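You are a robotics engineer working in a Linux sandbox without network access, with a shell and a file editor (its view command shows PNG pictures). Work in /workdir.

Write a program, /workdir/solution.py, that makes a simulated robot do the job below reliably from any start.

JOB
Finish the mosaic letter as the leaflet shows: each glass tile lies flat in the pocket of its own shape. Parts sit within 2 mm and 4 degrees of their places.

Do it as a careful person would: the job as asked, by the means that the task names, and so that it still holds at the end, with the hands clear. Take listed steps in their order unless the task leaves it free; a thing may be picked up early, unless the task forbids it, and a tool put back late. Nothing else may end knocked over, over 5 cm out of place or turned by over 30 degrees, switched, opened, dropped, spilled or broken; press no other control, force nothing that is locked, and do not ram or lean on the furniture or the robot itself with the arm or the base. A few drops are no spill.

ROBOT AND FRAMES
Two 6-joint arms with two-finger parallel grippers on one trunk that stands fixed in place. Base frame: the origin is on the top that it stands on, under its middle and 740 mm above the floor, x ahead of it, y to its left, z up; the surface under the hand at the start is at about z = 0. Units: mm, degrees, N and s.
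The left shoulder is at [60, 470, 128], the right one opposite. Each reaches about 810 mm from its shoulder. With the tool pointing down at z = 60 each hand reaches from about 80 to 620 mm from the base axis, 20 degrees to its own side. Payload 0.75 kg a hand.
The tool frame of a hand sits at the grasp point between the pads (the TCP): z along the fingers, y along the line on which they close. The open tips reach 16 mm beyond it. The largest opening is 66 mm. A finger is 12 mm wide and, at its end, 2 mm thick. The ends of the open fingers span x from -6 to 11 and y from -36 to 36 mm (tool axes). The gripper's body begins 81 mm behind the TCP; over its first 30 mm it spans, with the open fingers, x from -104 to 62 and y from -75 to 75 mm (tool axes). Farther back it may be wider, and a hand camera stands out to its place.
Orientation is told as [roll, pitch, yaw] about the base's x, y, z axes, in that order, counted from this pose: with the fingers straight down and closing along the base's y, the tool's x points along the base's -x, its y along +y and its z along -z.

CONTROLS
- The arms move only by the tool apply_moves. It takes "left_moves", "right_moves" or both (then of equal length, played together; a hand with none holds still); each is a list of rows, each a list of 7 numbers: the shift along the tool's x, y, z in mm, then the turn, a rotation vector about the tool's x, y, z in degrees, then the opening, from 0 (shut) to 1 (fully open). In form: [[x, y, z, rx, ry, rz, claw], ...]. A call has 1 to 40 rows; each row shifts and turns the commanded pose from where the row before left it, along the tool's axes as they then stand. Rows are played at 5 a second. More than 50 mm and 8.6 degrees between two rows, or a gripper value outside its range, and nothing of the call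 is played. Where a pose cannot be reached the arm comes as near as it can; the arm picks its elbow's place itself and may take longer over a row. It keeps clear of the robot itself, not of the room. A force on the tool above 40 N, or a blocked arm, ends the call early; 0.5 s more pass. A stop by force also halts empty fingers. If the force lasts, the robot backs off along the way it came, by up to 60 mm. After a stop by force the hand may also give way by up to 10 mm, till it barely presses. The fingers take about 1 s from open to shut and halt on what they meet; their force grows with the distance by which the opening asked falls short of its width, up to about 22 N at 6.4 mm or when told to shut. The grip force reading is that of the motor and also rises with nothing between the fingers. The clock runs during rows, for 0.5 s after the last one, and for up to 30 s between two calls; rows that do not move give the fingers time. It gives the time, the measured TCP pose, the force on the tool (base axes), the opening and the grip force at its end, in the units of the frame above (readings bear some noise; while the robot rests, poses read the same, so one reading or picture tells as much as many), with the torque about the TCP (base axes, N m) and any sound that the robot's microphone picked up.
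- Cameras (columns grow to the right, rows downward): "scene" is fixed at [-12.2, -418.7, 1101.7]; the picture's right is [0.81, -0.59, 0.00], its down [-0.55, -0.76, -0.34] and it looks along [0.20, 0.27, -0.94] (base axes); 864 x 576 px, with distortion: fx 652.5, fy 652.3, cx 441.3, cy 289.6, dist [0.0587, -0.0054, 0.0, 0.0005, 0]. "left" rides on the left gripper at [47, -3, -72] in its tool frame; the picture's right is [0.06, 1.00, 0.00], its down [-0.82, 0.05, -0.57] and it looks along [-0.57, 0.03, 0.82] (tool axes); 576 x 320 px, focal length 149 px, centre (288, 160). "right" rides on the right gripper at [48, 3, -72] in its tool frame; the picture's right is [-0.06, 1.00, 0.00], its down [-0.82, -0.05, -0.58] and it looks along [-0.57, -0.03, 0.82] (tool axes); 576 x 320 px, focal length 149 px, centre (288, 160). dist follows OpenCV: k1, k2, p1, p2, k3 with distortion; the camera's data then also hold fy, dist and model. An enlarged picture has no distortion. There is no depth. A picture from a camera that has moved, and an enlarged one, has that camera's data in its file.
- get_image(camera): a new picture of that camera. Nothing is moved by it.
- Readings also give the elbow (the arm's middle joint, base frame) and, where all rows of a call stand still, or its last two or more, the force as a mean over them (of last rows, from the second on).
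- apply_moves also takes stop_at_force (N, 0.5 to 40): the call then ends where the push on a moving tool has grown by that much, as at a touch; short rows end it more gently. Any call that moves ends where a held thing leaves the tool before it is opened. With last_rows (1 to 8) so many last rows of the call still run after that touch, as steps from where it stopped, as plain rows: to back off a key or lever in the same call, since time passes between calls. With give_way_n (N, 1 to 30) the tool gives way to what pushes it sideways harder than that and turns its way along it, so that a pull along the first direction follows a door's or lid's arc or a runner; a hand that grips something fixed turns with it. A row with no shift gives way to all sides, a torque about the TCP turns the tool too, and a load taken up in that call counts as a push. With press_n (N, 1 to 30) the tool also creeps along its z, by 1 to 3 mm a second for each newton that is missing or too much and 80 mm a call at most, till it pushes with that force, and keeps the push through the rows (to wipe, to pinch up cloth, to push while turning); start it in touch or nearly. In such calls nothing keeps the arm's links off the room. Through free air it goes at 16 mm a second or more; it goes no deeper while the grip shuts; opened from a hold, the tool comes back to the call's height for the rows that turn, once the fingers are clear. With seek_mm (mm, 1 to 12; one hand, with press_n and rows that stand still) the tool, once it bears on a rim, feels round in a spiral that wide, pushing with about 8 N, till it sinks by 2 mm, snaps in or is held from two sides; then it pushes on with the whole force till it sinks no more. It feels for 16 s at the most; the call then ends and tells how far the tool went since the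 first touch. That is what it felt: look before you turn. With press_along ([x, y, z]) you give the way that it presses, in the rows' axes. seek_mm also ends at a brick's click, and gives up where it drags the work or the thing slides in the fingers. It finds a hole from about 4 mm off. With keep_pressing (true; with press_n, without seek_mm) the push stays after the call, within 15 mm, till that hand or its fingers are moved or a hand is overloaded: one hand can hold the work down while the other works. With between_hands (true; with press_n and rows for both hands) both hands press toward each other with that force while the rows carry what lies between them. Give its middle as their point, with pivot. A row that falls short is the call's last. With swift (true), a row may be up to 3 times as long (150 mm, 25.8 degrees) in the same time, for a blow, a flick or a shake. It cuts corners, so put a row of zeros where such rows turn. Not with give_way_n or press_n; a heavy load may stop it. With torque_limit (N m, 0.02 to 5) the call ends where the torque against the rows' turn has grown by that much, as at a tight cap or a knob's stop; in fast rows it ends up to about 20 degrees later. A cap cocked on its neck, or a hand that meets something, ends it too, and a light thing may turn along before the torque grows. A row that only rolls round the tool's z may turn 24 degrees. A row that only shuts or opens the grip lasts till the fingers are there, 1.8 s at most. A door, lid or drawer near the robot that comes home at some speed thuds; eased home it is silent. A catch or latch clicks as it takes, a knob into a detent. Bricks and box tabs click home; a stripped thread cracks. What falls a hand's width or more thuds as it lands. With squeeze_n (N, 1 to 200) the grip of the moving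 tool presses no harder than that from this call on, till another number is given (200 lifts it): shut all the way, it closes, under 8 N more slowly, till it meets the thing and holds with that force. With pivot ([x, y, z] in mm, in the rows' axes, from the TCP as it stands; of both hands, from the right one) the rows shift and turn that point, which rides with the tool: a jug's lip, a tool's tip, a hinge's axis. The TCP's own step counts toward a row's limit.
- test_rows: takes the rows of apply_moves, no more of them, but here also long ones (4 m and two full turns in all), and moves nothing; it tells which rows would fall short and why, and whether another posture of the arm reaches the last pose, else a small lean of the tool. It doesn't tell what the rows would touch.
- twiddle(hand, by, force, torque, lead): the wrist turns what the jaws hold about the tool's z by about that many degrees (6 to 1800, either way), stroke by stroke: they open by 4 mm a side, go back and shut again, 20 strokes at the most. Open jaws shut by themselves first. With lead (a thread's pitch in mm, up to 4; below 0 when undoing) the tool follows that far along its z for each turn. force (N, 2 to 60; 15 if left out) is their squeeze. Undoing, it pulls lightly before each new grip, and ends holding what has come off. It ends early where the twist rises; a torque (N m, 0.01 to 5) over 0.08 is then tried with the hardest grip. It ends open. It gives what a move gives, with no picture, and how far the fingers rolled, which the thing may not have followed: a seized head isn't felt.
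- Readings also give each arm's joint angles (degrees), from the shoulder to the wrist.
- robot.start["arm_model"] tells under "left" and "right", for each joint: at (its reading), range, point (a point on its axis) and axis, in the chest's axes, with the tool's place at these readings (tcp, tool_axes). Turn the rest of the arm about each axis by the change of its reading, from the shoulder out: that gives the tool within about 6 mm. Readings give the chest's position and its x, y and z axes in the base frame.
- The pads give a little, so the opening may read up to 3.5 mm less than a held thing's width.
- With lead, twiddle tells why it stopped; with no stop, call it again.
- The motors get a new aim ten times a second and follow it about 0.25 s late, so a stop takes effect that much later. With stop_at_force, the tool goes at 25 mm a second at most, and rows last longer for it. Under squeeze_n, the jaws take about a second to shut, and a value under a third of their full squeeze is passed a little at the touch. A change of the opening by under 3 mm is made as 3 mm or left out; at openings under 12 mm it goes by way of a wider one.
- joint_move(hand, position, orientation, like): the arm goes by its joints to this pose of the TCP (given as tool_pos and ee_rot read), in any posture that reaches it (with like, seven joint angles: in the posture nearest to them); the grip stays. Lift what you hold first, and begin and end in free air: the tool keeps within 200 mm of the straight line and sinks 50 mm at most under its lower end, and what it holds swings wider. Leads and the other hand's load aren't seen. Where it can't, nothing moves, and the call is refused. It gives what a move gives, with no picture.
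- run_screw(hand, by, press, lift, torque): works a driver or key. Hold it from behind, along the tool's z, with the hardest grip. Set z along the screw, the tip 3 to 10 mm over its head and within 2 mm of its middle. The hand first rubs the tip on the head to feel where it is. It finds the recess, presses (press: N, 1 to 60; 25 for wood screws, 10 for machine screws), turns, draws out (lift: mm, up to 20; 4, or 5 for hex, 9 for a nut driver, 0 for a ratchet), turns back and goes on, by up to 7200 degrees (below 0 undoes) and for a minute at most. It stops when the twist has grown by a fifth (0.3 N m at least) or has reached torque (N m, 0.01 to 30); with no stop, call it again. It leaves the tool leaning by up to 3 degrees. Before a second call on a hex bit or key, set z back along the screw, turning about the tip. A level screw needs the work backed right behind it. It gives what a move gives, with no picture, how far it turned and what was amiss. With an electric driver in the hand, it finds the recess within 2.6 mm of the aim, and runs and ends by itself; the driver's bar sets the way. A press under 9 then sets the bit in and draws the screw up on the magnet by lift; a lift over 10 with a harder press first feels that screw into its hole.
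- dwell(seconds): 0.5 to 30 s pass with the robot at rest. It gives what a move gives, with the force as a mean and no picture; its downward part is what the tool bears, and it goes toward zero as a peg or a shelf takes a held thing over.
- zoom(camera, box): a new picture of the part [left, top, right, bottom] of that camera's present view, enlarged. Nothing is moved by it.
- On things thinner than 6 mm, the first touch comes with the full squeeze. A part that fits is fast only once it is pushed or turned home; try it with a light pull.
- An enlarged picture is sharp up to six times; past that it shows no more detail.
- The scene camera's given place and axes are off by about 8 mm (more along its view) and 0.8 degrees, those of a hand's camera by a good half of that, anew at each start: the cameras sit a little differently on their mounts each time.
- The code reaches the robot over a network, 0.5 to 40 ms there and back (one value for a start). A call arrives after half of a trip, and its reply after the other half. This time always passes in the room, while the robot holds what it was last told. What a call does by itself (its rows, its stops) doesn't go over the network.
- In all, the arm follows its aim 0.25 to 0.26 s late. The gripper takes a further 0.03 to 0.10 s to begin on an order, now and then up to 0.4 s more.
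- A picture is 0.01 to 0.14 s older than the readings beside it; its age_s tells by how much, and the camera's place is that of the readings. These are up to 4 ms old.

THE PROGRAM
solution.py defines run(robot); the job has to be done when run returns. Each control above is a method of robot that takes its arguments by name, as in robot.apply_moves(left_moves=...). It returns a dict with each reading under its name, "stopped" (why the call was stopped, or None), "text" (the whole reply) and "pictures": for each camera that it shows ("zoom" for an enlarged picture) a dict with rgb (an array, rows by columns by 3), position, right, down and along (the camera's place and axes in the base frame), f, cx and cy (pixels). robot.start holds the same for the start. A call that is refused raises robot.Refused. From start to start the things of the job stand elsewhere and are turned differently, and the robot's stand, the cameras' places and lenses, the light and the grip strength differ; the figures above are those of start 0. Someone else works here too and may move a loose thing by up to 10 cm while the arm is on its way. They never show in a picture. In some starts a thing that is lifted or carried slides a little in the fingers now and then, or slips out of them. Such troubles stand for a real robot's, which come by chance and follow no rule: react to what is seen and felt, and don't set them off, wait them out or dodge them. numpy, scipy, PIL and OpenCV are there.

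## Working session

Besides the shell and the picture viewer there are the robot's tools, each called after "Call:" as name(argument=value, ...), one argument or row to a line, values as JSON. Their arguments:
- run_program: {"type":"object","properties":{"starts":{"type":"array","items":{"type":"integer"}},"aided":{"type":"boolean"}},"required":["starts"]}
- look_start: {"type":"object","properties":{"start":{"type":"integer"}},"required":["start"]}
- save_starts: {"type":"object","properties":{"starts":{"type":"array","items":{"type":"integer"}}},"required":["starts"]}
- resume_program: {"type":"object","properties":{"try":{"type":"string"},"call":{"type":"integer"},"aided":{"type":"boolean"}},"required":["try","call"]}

Start 0 reads:
time: 0.0
left_tool_pos: [336.5, 110.9, 219.2]
left_ee_rot: [0.7, 0.5, -0.1]
left_ft_force: [0.1, -0.2, -0.4]
left_ft_torque: [0.0, -0.03, 0.02]
left_opening: 66.0
left_gripper_force: 0.1
left_joint angles: [52.4, 19.8, 0.0, 64.7, 0.0, 96.3, 52.3]
left_elbow: [156.1, 345.0, 389.7]
right_tool_pos: [328.9, -131.9, 246.9]
right_ee_rot: [-0.5, 0.4, 0.0]
right_ft_force: [0.4, 0.3, -1.0]
right_ft_torque: [-0.03, -0.01, 0.03]
right_opening: 66.0
right_gripper_force: 0.2
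right_joint angles: [51.5, 15.5, 0.0, 65.7, 0.0, 99.4, 51.4]
right_elbow: [146.1, -361.9, 401.1]
chest position: [0.0, -0.1, 127.9]
chest axes: [[1.0, -0.0002, 0.0], [0.0002, 1.0, 0.0], [0.0, 0.0, 1.0]]
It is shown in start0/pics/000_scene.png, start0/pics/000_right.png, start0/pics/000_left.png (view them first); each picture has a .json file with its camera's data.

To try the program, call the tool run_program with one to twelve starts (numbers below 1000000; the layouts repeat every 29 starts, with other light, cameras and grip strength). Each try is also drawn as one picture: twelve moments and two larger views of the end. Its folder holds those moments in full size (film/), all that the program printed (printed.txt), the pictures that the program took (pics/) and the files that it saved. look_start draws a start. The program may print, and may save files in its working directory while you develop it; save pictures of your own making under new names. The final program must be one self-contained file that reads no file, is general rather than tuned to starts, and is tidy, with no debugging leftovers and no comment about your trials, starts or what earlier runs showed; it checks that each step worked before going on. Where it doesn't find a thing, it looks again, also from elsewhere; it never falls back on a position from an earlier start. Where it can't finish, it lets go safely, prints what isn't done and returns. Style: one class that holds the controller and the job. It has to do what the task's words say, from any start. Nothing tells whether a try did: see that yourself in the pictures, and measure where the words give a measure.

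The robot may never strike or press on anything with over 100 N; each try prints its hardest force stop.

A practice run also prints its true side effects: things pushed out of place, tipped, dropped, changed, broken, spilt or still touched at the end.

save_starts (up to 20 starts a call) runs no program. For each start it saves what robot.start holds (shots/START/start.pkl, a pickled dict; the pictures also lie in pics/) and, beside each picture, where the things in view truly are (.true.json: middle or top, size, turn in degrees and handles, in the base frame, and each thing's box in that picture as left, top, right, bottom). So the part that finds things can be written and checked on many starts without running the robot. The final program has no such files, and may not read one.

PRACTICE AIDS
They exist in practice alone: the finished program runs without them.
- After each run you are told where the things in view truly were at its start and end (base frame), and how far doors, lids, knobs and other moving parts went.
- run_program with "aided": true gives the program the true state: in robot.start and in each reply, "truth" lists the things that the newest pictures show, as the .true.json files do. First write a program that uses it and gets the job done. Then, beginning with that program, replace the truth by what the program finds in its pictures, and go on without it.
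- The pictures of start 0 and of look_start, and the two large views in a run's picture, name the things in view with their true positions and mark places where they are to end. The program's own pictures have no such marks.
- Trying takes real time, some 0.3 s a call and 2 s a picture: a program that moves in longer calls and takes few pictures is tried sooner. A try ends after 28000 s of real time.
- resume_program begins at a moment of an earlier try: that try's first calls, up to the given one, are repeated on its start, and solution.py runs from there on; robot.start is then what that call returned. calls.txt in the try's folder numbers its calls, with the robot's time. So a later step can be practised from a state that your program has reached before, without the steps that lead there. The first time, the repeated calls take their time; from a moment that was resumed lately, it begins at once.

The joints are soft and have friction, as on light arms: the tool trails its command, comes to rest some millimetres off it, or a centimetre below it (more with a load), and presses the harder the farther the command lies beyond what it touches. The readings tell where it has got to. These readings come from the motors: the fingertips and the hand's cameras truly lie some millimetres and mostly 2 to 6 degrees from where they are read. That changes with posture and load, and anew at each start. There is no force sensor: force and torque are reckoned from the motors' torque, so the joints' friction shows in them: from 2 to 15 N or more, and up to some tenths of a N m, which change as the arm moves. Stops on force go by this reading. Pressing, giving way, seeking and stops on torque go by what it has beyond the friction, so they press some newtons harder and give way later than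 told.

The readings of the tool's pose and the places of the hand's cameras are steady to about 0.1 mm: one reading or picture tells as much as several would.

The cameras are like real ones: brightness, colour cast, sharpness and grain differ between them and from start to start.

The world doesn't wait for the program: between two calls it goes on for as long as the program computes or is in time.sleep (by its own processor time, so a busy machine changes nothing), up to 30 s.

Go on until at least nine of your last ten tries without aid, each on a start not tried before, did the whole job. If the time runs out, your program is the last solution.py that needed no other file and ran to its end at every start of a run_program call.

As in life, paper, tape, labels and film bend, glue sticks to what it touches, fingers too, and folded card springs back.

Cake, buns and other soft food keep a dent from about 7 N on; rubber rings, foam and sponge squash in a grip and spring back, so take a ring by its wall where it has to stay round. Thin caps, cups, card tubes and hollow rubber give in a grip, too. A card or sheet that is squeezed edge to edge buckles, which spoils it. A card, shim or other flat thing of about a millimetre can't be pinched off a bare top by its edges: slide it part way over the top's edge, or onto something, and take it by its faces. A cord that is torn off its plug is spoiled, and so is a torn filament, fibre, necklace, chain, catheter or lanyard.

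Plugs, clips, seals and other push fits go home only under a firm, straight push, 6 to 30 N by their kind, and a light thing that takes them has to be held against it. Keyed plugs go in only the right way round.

```bash
cd /workdir; ls -laR . | head -50; cat start0/pics/*.json; nproc; free -g; python3 -V
```

```text
.:
total 16
drwxr-xr-x  4 agent agent 4096 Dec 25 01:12 .
drwxr-xr-x 22 root  root  4096 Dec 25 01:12 ..
drwxr-xr-x  2 agent agent 4096 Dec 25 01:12 pics
drwxr-xr-x  3 agent agent 4096 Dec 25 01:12 start0

./pics:
total 8
drwxr-xr-x 2 agent agent 4096 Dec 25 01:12 .
drwxr-xr-x 4 agent agent 4096 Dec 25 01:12 ..

./start0:
total 12
drwxr-xr-x 3 agent agent 4096 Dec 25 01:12 .
drwxr-xr-x 4 agent agent 4096 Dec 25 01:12 ..
drwxr-xr-x 2 agent agent 4096 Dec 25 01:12 pics

./start0/pics:
total 1260
drwxr-xr-x 2 agent agent   4096 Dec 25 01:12 .
drwxr-xr-x 3 agent agent   4096 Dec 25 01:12 ..
-rw-r--r-- 1 agent agent    192 Jan  1  1970 000_left.json
-rw-r--r-- 1 agent agent 241211 Jan  1  1970 000_left.png
-rw-r--r-- 1 agent agent    197 Jan  1  1970 000_right.json
-rw-r--r-- 1 agent agent 252377 Jan  1  1970 000_right.png
-rw-r--r-- 1 agent agent    269 Jan  1  1970 000_scene.json
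-rw-r--r-- 1 agent agent 773637 Jan  1  1970 000_scene.png
{"position": [289.5, 108.1, 291.0], "right": [-0.059, 0.9982, 0.0129], "down": [0.823, 0.0413, 0.5665], "along": [0.565, 0.0441, -0.8239], "f": 149.4, "cx": 288.0, "cy": 160.0, "age_s": 0.079}{"position": [281.2, -128.1, 318.6], "right": [0.059, 0.9982, -0.0085], "down": [0.8213, -0.0437, 0.5689], "along": [0.5675, -0.0405, -0.8224], "f": 149.4, "cx": 288.0, "cy": 160.0, "age_s": 0.067}{"position": [-12.2, -418.7, 1101.7], "right": [0.8086, -0.5883, 0.0], "down": [-0.5533, -0.7605, -0.3399], "along": [0.2, 0.2748, -0.9405], "f": 652.5, "cx": 441.3, "cy": 289.6, "fy": 652.3, "dist": [0.0587, -0.0054, 0.0, 0.0005, 0], "model": "radial", "age_s": 0.089}2
               total        used        free      shared  buff/cache   available
Mem:               3           0           3           0           0           3
Swap:              0           0           0
Python 3.13.15
```

View /workdir/start0/pics/000_scene.png

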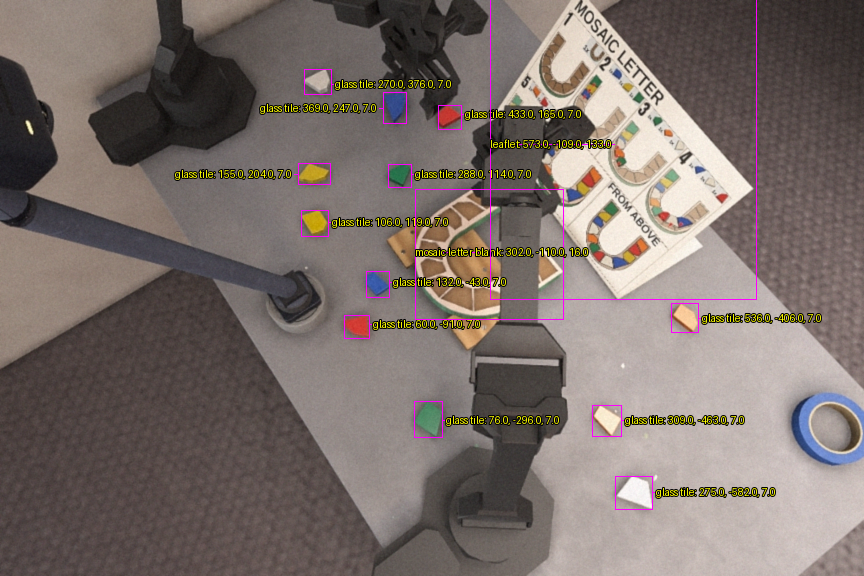

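View /workdir/start0/pics/000_right.png

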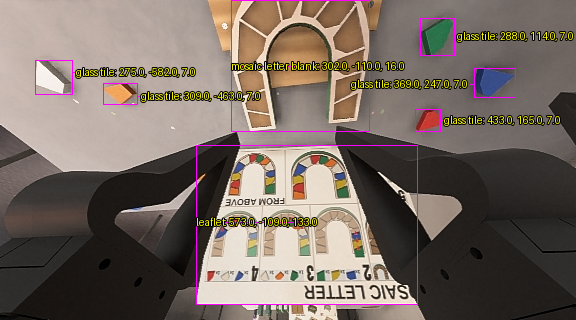

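View /workdir/start0/pics/000_left.png

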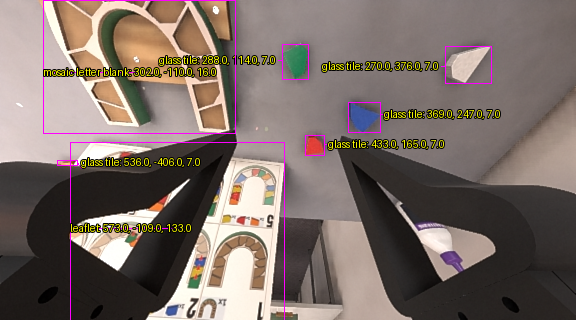

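Call:
save_starts(
  starts=[0,1,2,3,4,5,6,7,8,9,10,11,12,13,14,15,16,17,18,19],
)

```text
shots/0: start.pkl, pics/000_scene.true.json, pics/000_right.true.json, pics/000_left.true.json
shots/1: start.pkl, pics/000_scene.true.json, pics/000_right.true.json, pics/000_left.true.json
shots/2: start.pkl, pics/000_scene.true.json, pics/000_right.true.json, pics/000_left.true.json
shots/3: start.pkl, pics/000_scene.true.json, pics/000_right.true.json, pics/000_left.true.json
shots/4: start.pkl, pics/000_scene.true.json, pics/000_right.true.json, pics/000_left.true.json
shots/5: start.pkl, pics/000_scene.true.json, pics/000_right.true.json, pics/000_left.true.json
shots/6: start.pkl, pics/000_scene.true.json, pics/000_right.true.json, pics/000_left.true.json
shots/7: start.pkl, pics/000_scene.true.json, pics/000_right.true.json, pics/000_left.true.json
shots/8: start.pkl, pics/000_scene.true.json, pics/000_right.true.json, pics/000_left.true.json
shots/9: start.pkl, pics/000_scene.true.json, pics/000_right.true.json, pics/000_left.true.json
shots/10: start.pkl, pics/000_scene.true.json, pics/000_right.true.json, pics/000_left.true.json
shots/11: start.pkl, pics/000_scene.true.json, pics/000_right.true.json, pics/000_left.true.json
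shots/12: start.pkl, pics/000_scene.true.json, pics/000_right.true.json, pics/000_left.true.json
shots/13: start.pkl, pics/000_scene.true.json, pics/000_right.true.json, pics/000_left.true.json
shots/14: start.pkl, pics/000_scene.true.json, pics/000_right.true.json, pics/000_left.true.json
shots/15: start.pkl, pics/000_scene.true.json, pics/000_right.true.json, pics/000_left.true.json
shots/16: start.pkl, pics/000_scene.true.json, pics/000_right.true.json, pics/000_left.true.json
shots/17: start.pkl, pics/000_scene.true.json, pics/000_right.true.json, pics/000_left.true.json
shots/18: start.pkl, pics/000_scene.true.json, pics/000_right.true.json, pics/000_left.true.json
shots/19: start.pkl, pics/000_scene.true.json, pics/000_right.true.json, pics/000_left.true.json
```

Call:
look_start(
  start=1,
)

```text
time: 0.0
left_tool_pos: [287.6, 207.4, 287.6]
left_ee_rot: [0.5, 0.4, -0.1]
left_ft_force: [-0.2, -0.4, 0.2]
left_ft_torque: [-0.02, -0.03, -0.02]
left_opening: 66.1
left_gripper_force: 0.1
left_joint angles: [49.1, -0.8, 0.0, 79.6, 0.0, 101.9, 49.0]
left_elbow: [96.1, 428.2, 429.2]
right_tool_pos: [346.3, -73.7, 218.0]
right_ee_rot: [-0.7, 0.5, 0.0]
right_ft_force: [-0.2, 0.6, 1.1]
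right_ft_torque: [0.0, -0.02, -0.03]
right_opening: 66.1
right_gripper_force: 0.0
right_joint angles: [54.1, 28.9, 0.0, 50.4, 0.1, 101.6, 54.1]
right_elbow: [175.1, -310.0, 362.0]
chest position: [-0.1, -0.0, 128.2]
chest axes: [[1.0, -0.0002, 0.0], [0.0002, 1.0, 0.0], [0.0, 0.0, 1.0]]
pictures: runs/002_start1/pics/000_scene.png, runs/002_start1/pics/000_right.png, runs/002_start1/pics/000_left.png
```

```bash
cd /workdir; ls shots/0 shots/0/pics; cat shots/0/pics/000_scene.true.json; echo; cat shots/1/pics/000_scene.true.json; python3 -c "
import pickle
s=pickle.load(open('shots/0/start.pkl','rb'))
for k,v in s.items():
    if k=='pictures':
        for c,p in v.items(): print(c,{a:(b.shape if a=='rgb' else b) for a,b in p.items()})
    else: print(k,v)
"
```

```text
shots/0:
pics
start.pkl

shots/0/pics:
000_left.json
000_left.png
000_left.true.json
000_right.json
000_right.png
000_right.true.json
000_scene.json
000_scene.png
000_scene.true.json
{"time_s": 0.0, "things": [{"name": "glass tile", "centre": [76.0, -296.0, 7.0], "size": [41.0, 46.0, 13.0], "yaw": 21.0, "tilt": 0, "foot_top_z": [0.0, 13.0], "box": [414, 401, 442, 437]}, {"name": "glass tile", "centre": [155.0, 204.0, 7.0], "size": [41.0, 43.0, 13.0], "yaw": 114.0, "tilt": 0, "foot_top_z": [0.0, 13.0], "box": [298, 163, 330, 184]}, {"name": "glass tile", "centre": [132.0, -43.0, 7.0], "size": [41.0, 32.0, 13.0], "yaw": 88.0, "tilt": 0, "foot_top_z": [0.0, 13.0], "box": [366, 271, 389, 297]}, {"name": "glass tile", "centre": [270.0, 376.0, 7.0], "size": [48.0, 51.0, 13.0], "yaw": -116.0, "tilt": 0, "foot_top_z": [0.0, 13.0], "box": [304, 69, 331, 94]}, {"name": "glass tile", "centre": [536.0, -406.0, 7.0], "size": [52.0, 39.0, 13.0], "yaw": -118.0, "tilt": 0, "foot_top_z": [0.0, 13.0], "box": [671, 303, 698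, 332]}, {"name": "glass tile", "centre": [288.0, 114.0, 7.0], "size": [40.0, 44.0, 13.0], "yaw": -41.0, "tilt": 0, "foot_top_z": [0.0, 13.0], "box": [388, 164, 411, 187]}, {"name": "glass tile", "centre": [60.0, -91.0, 7.0], "size": [38.0, 42.0, 13.0], "yaw": 58.0, "tilt": 0, "foot_top_z": [0.0, 13.0], "box": [344, 315, 369, 338]}, {"name": "glass tile", "centre": [275.0, -582.0, 7.0], "size": [55.0, 54.0, 13.0], "yaw": -87.0, "tilt": 0, "foot_top_z": [0.0, 13.0], "box": [615, 476, 652, 509]}, {"name": "glass tile", "centre": [369.0, 247.0, 7.0], "size": [56.0, 60.0, 13.0], "yaw": -175.0, "tilt": 0, "foot_top_z": [0.0, 13.0], "box": [383, 92, 406, 123]}, {"name": "glass tile", "centre": [106.0, 119.0, 7.0], "size": [41.0, 41.0, 13.0], "yaw": 75.0, "tilt": 0, "foot_top_z": [0.0, 13.0], "box": [301, 210, 328, 236]}, {"name": "glass tile", "centre": [433.0, 165.0, 7.0], "size": [41.0, 41.0, 13.0], "yaw": -167.0, "tilt": 0, "foot_top_z": [0.0, 13.0], "box": [438, 105, 461, 129]}, {"name": "glass tile", "centre": [309.0, -463.0, 7.0], "size": [41.0, 34.0, 13.0], "yaw": -69.0, "tilt": 0, "foot_top_z": [0.0, 13.0], "box": [592, 405, 621, 436]}, {"name": "mosaic letter blank", "centre": [302.0, -110.0, 16.0], "size": [222.0, 216.0, 31.0], "yaw": -90.0, "tilt": 0, "foot_top_z": [0.0, 31.0], "box": [415, 189, 563, 319]}, {"name": "leaflet", "centre": [573.0, -109.0, 133.0], "size": [420.0, 193.0, 265.0], "yaw": -93.0, "tilt": 0, "foot_top_z": [0.0, 265.0], "box": [490, -6, 756, 299]}]}
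{"time_s": 0.0, "things": [{"name": "glass tile", "centre": [90.0, 119.0, 7.0], "size": [41.0, 46.0, 13.0], "yaw": -152.0, "tilt": 0, "foot_top_z": [0.0, 13.0], "box": [339, 320, 362, 341]}, {"name": "glass tile", "centre": [354.0, 352.0, 7.0], "size": [41.0, 43.0, 13.0], "yaw": 55.0, "tilt": 0, "foot_top_z": [0.0, 13.0], "box": [374, 229, 394, 243]}, {"name": "glass tile", "centre": [118.0, -300.0, 7.0], "size": [41.0, 32.0, 13.0], "yaw": -93.0, "tilt": 0, "foot_top_z": [0.0, 13.0], "box": [496, 435, 523, 460]}, {"name": "glass tile", "centre": [432.0, 430.0, 7.0], "size": [48.0, 51.0, 13.0], "yaw": 102.0, "tilt": 0, "foot_top_z": [0.0, 13.0], "box": [379, 206, 398, 220]}, {"name": "glass tile", "centre": [316.0, -268.0, 7.0], "size": [52.0, 39.0, 13.0], "yaw": -134.0, "tilt": 0, "foot_top_z": [0.0, 13.0], "box": [587, 377, 591, 393]}, {"name": "glass tile", "centre": [225.0, 217.0, 7.0], "size": [40.0, 44.0, 13.0], "yaw": -159.0, "tilt": 0, "foot_top_z": [0.0, 13.0], "box": [362, 275, 381, 292]}, {"name": "glass tile", "centre": [315.0, -426.0, 7.0], "size": [38.0, 42.0, 13.0], "yaw": -15.0, "tilt": 0, "foot_top_z": [0.0, 13.0], "box": [644, 420, 670, 448]}, {"name": "glass tile", "centre": [-2.0, -103.0, 7.0], "size": [55.0, 54.0, 13.0], "yaw": -4.0, "tilt": 0, "foot_top_z": [0.0, 13.0], "box": [359, 405, 389, 434]}, {"name": "glass tile", "centre": [313.0, 180.0, 7.0], "size": [56.0, 60.0, 13.0], "yaw": -176.0, "tilt": 0, "foot_top_z": [0.0, 13.0], "box": [406, 266, 426, 288]}, {"name": "glass tile", "centre": [323.0, 278.0, 7.0], "size": [41.0, 41.0, 13.0], "yaw": -130.0, "tilt": 0, "foot_top_z": [0.0, 13.0], "box": [384, 247, 402, 262]}, {"name": "glass tile", "centre": [153.0, 353.0, 7.0], "size": [41.0, 41.0, 13.0], "yaw": 40.0, "tilt": 0, "foot_top_z": [0.0, 13.0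], "box": [303, 260, 317, 277]}, {"name": "leaflet", "centre": [499.0, 2.0, 133.0], "size": [420.0, 193.0, 265.0], "yaw": -97.0, "tilt": 0, "foot_top_z": [0.0, 265.0], "box": [445, 126, 651, 343]}, {"name": "mosaic letter blank", "centre": [252.0, -10.0, 16.0], "size": [222.0, 216.0, 31.0], "yaw": -90.0, "tilt": 0, "foot_top_z": [0.0, 31.0], "box": [398, 273, 535, 365]}]}stopped None
text time: 0.0
left_tool_pos: [336.5, 110.9, 219.2]
left_ee_rot: [0.7, 0.5, -0.1]
left_ft_force: [0.1, -0.2, -0.4]
left_ft_torque: [0.0, -0.03, 0.02]
left_opening: 66.0
left_gripper_force: 0.1
left_joint angles: [52.4, 19.8, 0.0, 64.7, 0.0, 96.3, 52.3]
left_elbow: [156.1, 345.0, 389.7]
right_tool_pos: [328.9, -131.9, 246.9]
right_ee_rot: [-0.5, 0.4, 0.0]
right_ft_force: [0.4, 0.3, -1.0]
right_ft_torque: [-0.03, -0.01, 0.03]
right_opening: 66.0
right_gripper_force: 0.2
right_joint angles: [51.5, 15.5, 0.0, 65.7, 0.0, 99.4, 51.4]
right_elbow: [146.1, -361.9, 401.1]
chest position: [0.0, -0.1, 127.9]
chest axes: [[1.0, -0.0002, 0.0], [0.0002, 1.0, 0.0], [0.0, 0.0, 1.0]]
time 0.0
left_tool_pos [336.5, 110.9, 219.2]
left_ee_rot [0.7, 0.5, -0.1]
left_ft_force [0.1, -0.2, -0.4]
left_ft_torque [0.0, -0.03, 0.02]
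left_opening 66.0
left_gripper_force 0.1
left_joint angles [52.4, 19.8, 0.0, 64.7, 0.0, 96.3, 52.3]
left_elbow [156.1, 345.0, 389.7]
right_tool_pos [328.9, -131.9, 246.9]
right_ee_rot [-0.5, 0.4, 0.0]
right_ft_force [0.4, 0.3, -1.0]
right_ft_torque [-0.03, -0.01, 0.03]
right_opening 66.0
right_gripper_force 0.2
right_joint angles [51.5, 15.5, 0.0, 65.7, 0.0, 99.4, 51.4]
right_elbow [146.1, -361.9, 401.1]
chest position [0.0, -0.1, 127.9]
chest axes [[1.0, -0.0002, 0.0], [0.0002, 1.0, 0.0], [0.0, 0.0, 1.0]]
scene {'position': array([ -12.2, -418.7, 1101.7]), 'right': array([ 0.8086, -0.5883,  0.    ]), 'down': array([-0.5533, -0.7605, -0.3399]), 'along': array([ 0.2   ,  0.2748, -0.9405]), 'f': 652.5, 'cx': 441.3, 'cy': 289.6, 'fy': 652.3, 'dist': array([ 0.0587, -0.0054,  0.    ,  0.0005,  0.    ]), 'model': 'radial', 'age_s': 0.089, 'rgb': (576, 864, 3)}
right {'position': array([ 281.2, -128.1,  318.6]), 'right': array([ 0.059 ,  0.9982, -0.0085]), 'down': array([ 0.8213, -0.0437,  0.5689]), 'along': array([ 0.5675, -0.0405, -0.8224]), 'f': 149.4, 'cx': 288.0, 'cy': 160.0, 'age_s': 0.067, 'rgb': (320, 576, 3)}
left {'position': array([289.5, 108.1, 291. ]), 'right': array([-0.059 ,  0.9982,  0.0129]), 'down': array([0.823 , 0.0413, 0.5665]), 'along': array([ 0.565 ,  0.0441, -0.8239]), 'f': 149.4, 'cx': 288.0, 'cy': 160.0, 'age_s': 0.079, 'rgb': (320, 576, 3)}
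arm_model {'left': {'at': [52.4, 19.79, 0.0, 64.75, 0.05, 96.35, 52.32], 'range': [[-175.0, 175.0], [-104.0, 70.0], [0.0, 0.0], [2.0, 178.0], [-175.0, 175.0], [-105.0, 126.0], [-175.0, 175.0]], 'point': [[60.0, 470.0, -48.0], [60.0, 470.0, 0.0], [60.0, 470.0, 0.0], [156.1, 345.1, 262.2], [277.6, 187.4, 281.2], [338.3, 108.5, 290.7], [337.3, 109.7, 186.0]], 'axis': [[0.0, 0.0, -1.0], [0.7923, 0.6101, 0.0], [0.0, 0.0, 0.0], [0.7923, 0.6101, 0.0], [-0.6073, 0.7887, -0.0952], [0.7924, 0.61, -0.0008], [0.0101, -0.0117, 0.9999]], 'slides': [False, False, False, False, False, False, False], 'tcp': [336.4, 110.9, 91.0], 'tool_axes': [[-1.0, 0.0008, 0.0093], [0.0009, 0.9999, 0.0117], [-0.0093, 0.0117, -0.9999]]}, 'right': {'at': [51.53, 15.54, 0.0, 65.71, 0.01, 99.39, 51.42], 'range': [[-175.0, 175.0], [-104.0, 70.0], [0.0, 0.0], [2.0, 178.0], [-175.0, 175.0], [-105.0, 126.0], [-175.0, 175.0]], 'point': [[60.0, -470.0, -48.0], [60.0, -470.0, 0.0], [60.0, -470.0, 0.0], [145.7, -362.2, 273.1], [268.7, -207.4, 303.5], [330.2, -130.0, 318.8], [329.4, -130.9, 214.0]], 'axis': [[0.0, 0.0, 1.0], [-0.7829, 0.6221, 0.0], [0.0, 0.0, 0.0], [-0.7829, 0.6221, 0.0], [0.6149, 0.7738, 0.1521], [-0.7829, 0.6221, 0.0002], [-0.007, -0.0086, -0.9999]], 'slides': [False, False, False, False, False, False, False], 'tcp': [328.8, -131.7, 119.0], 'tool_axes': [[-1.0, -0.0011, 0.0063], [-0.0011, 1.0, -0.0086], [-0.0062, -0.0086, -0.9999]]}}
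```

View /workdir/runs/002_start1/pics/000_scene.png

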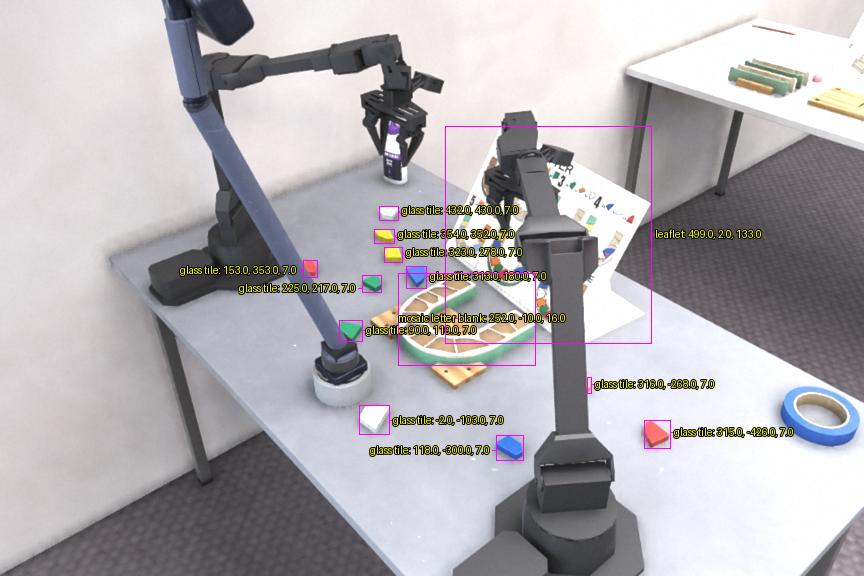

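Call:
save_starts(
  starts=[20,21,22,23,24,25,26,27,28,29,30,31],
)

```text
shots/20: start.pkl, pics/000_scene.true.json, pics/000_right.true.json, pics/000_left.true.json
shots/21: start.pkl, pics/000_scene.true.json, pics/000_right.true.json, pics/000_left.true.json
shots/22: start.pkl, pics/000_scene.true.json, pics/000_right.true.json, pics/000_left.true.json
shots/23: start.pkl, pics/000_scene.true.json, pics/000_right.true.json, pics/000_left.true.json
shots/24: start.pkl, pics/000_scene.true.json, pics/000_right.true.json, pics/000_left.true.json
shots/25: start.pkl, pics/000_scene.true.json, pics/000_right.true.json, pics/000_left.true.json
shots/26: start.pkl, pics/000_scene.true.json, pics/000_right.true.json, pics/000_left.true.json
shots/27: start.pkl, pics/000_scene.true.json, pics/000_right.true.json, pics/000_left.true.json
shots/28: start.pkl, pics/000_scene.true.json, pics/000_right.true.json, pics/000_left.true.json
shots/29: start.pkl, pics/000_scene.true.json, pics/000_right.true.json, pics/000_left.true.json
shots/30: start.pkl, pics/000_scene.true.json, pics/000_right.true.json, pics/000_left.true.json
shots/31: start.pkl, pics/000_scene.true.json, pics/000_right.true.json, pics/000_left.true.json
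```

```bash
cd /workdir; mkdir -p dev/view; python3 -c "
import pickle,json,numpy as np,cv2
ims=[]
for i in range(20):
    s=pickle.load(open(f'shots/{i}/start.pkl','rb'))
    im=s['pictures']['scene']['rgb'].copy()
    cv2.putText(im,str(i),(10,40),0,1.5,(255,0,0),3)
    ims.append(cv2.resize(im,(576,384),interpolation=cv2.INTER_AREA))
    t=json.load(open(f'shots/{i}/pics/000_scene.true.json'))['things']
    print(i,s['pictures']['scene']['position'],s['pictures']['scene']['f'],s['pictures']['left']['f'],s['left_tool_pos'],s['right_tool_pos'],len(t),[(x['name'][:6],x['centre'],x['size'],x['yaw']) for x in t if x['name']!='glass tile'])
for k in range(2):
    g=np.vstack([np.hstack(ims[k*9+r*3:k*9+r*3+3]) for r in range(3)])
    cv2.imwrite(f'dev/view/all{k}.png',g[...,::-1])
"
```

```text
0 [ -12.2 -418.7 1101.7] 652.5 149.4 [336.5, 110.9, 219.2] [328.9, -131.9, 246.9] 14 [('mosaic', [302.0, -110.0, 16.0], [222.0, 216.0, 31.0], -90.0), ('leafle', [573.0, -109.0, 133.0], [420.0, 193.0, 265.0], -93.0)]
1 [-512.7 -878.1  937.6] 769.6 149.4 [287.6, 207.4, 287.6] [346.3, -73.7, 218.0] 13 [('leafle', [499.0, 2.0, 133.0], [420.0, 193.0, 265.0], -97.0), ('mosaic', [252.0, -10.0, 16.0], [222.0, 216.0, 31.0], -90.0)]
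2 [-228.4 -416.2  939.4] 589.8 149.4 [318.2, 272.6, 265.7] [395.7, -470.4, 204.2] 15 [('maskin', [600.0, -480.0, 13.0], [112.0, 112.0, 25.0], -40.0), ('mosaic', [302.0, 90.0, 16.0], [222.0, 216.0, 31.0], -90.0), ('leafle', [570.0, 91.0, 133.0], [420.0, 193.0, 265.0], -88.0)]
3 [-142.8   33.3 1439.7] 769.6 149.4 [353.2, 224.9, 220.3] [278.5, -81.5, 257.8] 14 [('mosaic', [302.0, 90.0, 16.0], [222.0, 216.0, 31.0], -90.0), ('leafle', [562.0, 156.0, 133.0], [420.0, 193.0, 265.0], -93.0)]
4 [-364.4  529.4  729.1] 624.9 149.4 [349.0, 63.8, 218.7] [370.1, -194.6, 220.6] 14 [('mosaic', [302.0, -10.0, 16.0], [222.0, 216.0, 31.0], -90.0), ('leafle', [537.0, -98.0, 133.0], [420.0, 193.0, 265.0], -93.0)]
5 [-247.2  594.7  826.5] 641.8 149.4 [349.8, 56.9, 218.2] [299.9, -188.2, 264.5] 14 [('leafle', [497.0, 11.0, 133.0], [420.0, 193.0, 265.0], -91.0), ('mosaic', [252.0, 40.0, 16.0], [222.0, 216.0, 31.0], -90.0)]
6 [-785.8 -933.2 1204.4] 769.6 149.4 [325.6, 139.4, 220.2] [312.4, -167.8, 289.6] 14 [('mosaic', [302.0, -10.0, 16.0], [222.0, 216.0, 31.0], -90.0), ('leafle', [577.0, -54.0, 133.0], [420.0, 193.0, 265.0], -92.0)]
7 [-327.3 -571.4  640.2] 769.6 149.4 [300.0, 189.0, 295.8] [343.4, -88.3, 252.0] 14 [('leafle', [577.0, -22.0, 133.0], [420.0, 193.0, 265.0], -91.0), ('mosaic', [302.0, 90.0, 16.0], [222.0, 216.0, 31.0], -90.0)]
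8 [-549.2 -668.   979.6] 769.6 149.4 [289.5, 203.6, 319.1] [352.2, -36.4, 218.1] 14 [('mosaic', [302.0, 140.0, 16.0], [222.0, 216.0, 31.0], -90.0), ('leafle', [551.0, 154.0, 133.0], [420.0, 193.0, 265.0], -90.0)]
9 [-192.  -890.9 1154. ] 769.6 149.4 [341.0, 96.0, 219.7] [357.7, -216.8, 220.7] 14 [('mosaic', [302.0, -10.0, 16.0], [222.0, 216.0, 31.0], -90.0), ('leafle', [568.0, -88.0, 133.0], [420.0, 193.0, 265.0], -88.0)]
10 [-1053.7 -1224.7  1436. ] 769.6 149.4 [293.9, 297.4, 294.7] [349.0, -59.0, 218.7] 14 [('mosaic', [302.0, 90.0, 16.0], [222.0, 216.0, 31.0], -90.0), ('leafle', [577.0, 80.0, 133.0], [420.0, 193.0, 265.0], -88.0)]
11 [-249.9  452.6  843.2] 605.2 149.4 [346.3, 74.3, 219.0] [340.7, -242.9, 221.2] 14 [('mosaic', [252.0, -60.0, 16.0], [222.0, 216.0, 31.0], -90.0), ('leafle', [538.0, -82.0, 133.0], [420.0, 193.0, 265.0], -90.0)]
12 [ -61.2  256.1 1063.6] 722.7 149.4 [329.7, 130.2, 219.6] [335.5, -113.6, 219.7] 14 [('mosaic', [302.0, -10.0, 16.0], [222.0, 216.0, 31.0], -90.0), ('leafle', [567.0, 29.0, 133.0], [420.0, 193.0, 265.0], -90.0)]
13 [-538.8 -867.7  883.8] 769.6 149.4 [298.9, 191.0, 266.3] [279.4, -77.9, 270.1] 14 [('mosaic', [302.0, 90.0, 16.0], [222.0, 216.0, 31.0], -90.0), ('leafle', [543.0, 86.0, 133.0], [420.0, 193.0, 265.0], -87.0)]
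14 [-607.9 -706.9  985.7] 769.6 149.4 [324.8, 424.2, 272.9] [396.3, -470.1, 204.8] 16 [('maskin', [600.0, -430.0, 13.0], [112.0, 112.0, 25.0], -40.0), ('mosaic', [302.0, 140.0, 16.0], [222.0, 216.0, 31.0], -90.0), ('leafle', [576.0, 137.0, 133.0], [420.0, 193.0, 265.0], -93.0), ('glue b', [600.0, 710.0, 88.0], [66.0, 42.0, 175.0], -80.0)]
15 [-171.6 -479.4  890.8] 634.1 149.4 [304.2, 182.0, 252.1] [347.3, -70.3, 219.0] 14 [('mosaic', [302.0, 40.0, 16.0], [222.0, 216.0, 31.0], -90.0), ('leafle', [549.0, -6.0, 133.0], [420.0, 193.0, 265.0], -93.0)]
16 [-383.3  439.2  807.6] 680.1 149.4 [335.7, 113.9, 220.3] [409.3, -315.4, 220.3] 13 [('leafle', [551.0, -111.0, 133.0], [420.0, 193.0, 265.0], -87.0), ('mosaic', [302.0, -110.0, 16.0], [222.0, 216.0, 31.0], -90.0)]
17 [-640.1 -701.   900.5] 769.6 149.4 [350.8, 271.5, 256.2] [289.7, -6.5, 218.2] 14 [('mosaic', [302.0, 90.0, 16.0], [222.0, 216.0, 31.0], -90.0), ('leafle', [565.0, 120.0, 133.0], [420.0, 193.0, 265.0], -89.0)]
18 [-212.6 -539.5  914.7] 724.8 149.4 [378.0, 403.5, 277.4] [395.6, -470.5, 204.3] 16 [('maskin', [550.0, -430.0, 13.0], [112.0, 112.0, 25.0], -40.0), ('leafle', [533.0, 124.0, 133.0], [420.0, 193.0, 265.0], -89.0), ('mosaic', [252.0, 140.0, 16.0], [222.0, 216.0, 31.0], -90.0), ('glue b', [550.0, 710.0, 88.0], [66.0, 42.0, 175.0], -80.0)]
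19 [-143.5   97.2 1053.8] 666.9 149.4 [353.1, 224.8, 251.5] [339.0, -101.6, 219.6] 14 [('mosaic', [302.0, -10.0, 16.0], [222.0, 216.0, 31.0], -90.0), ('leafle', [574.0, 28.0, 133.0], [420.0, 193.0, 265.0], -92.0)]
```

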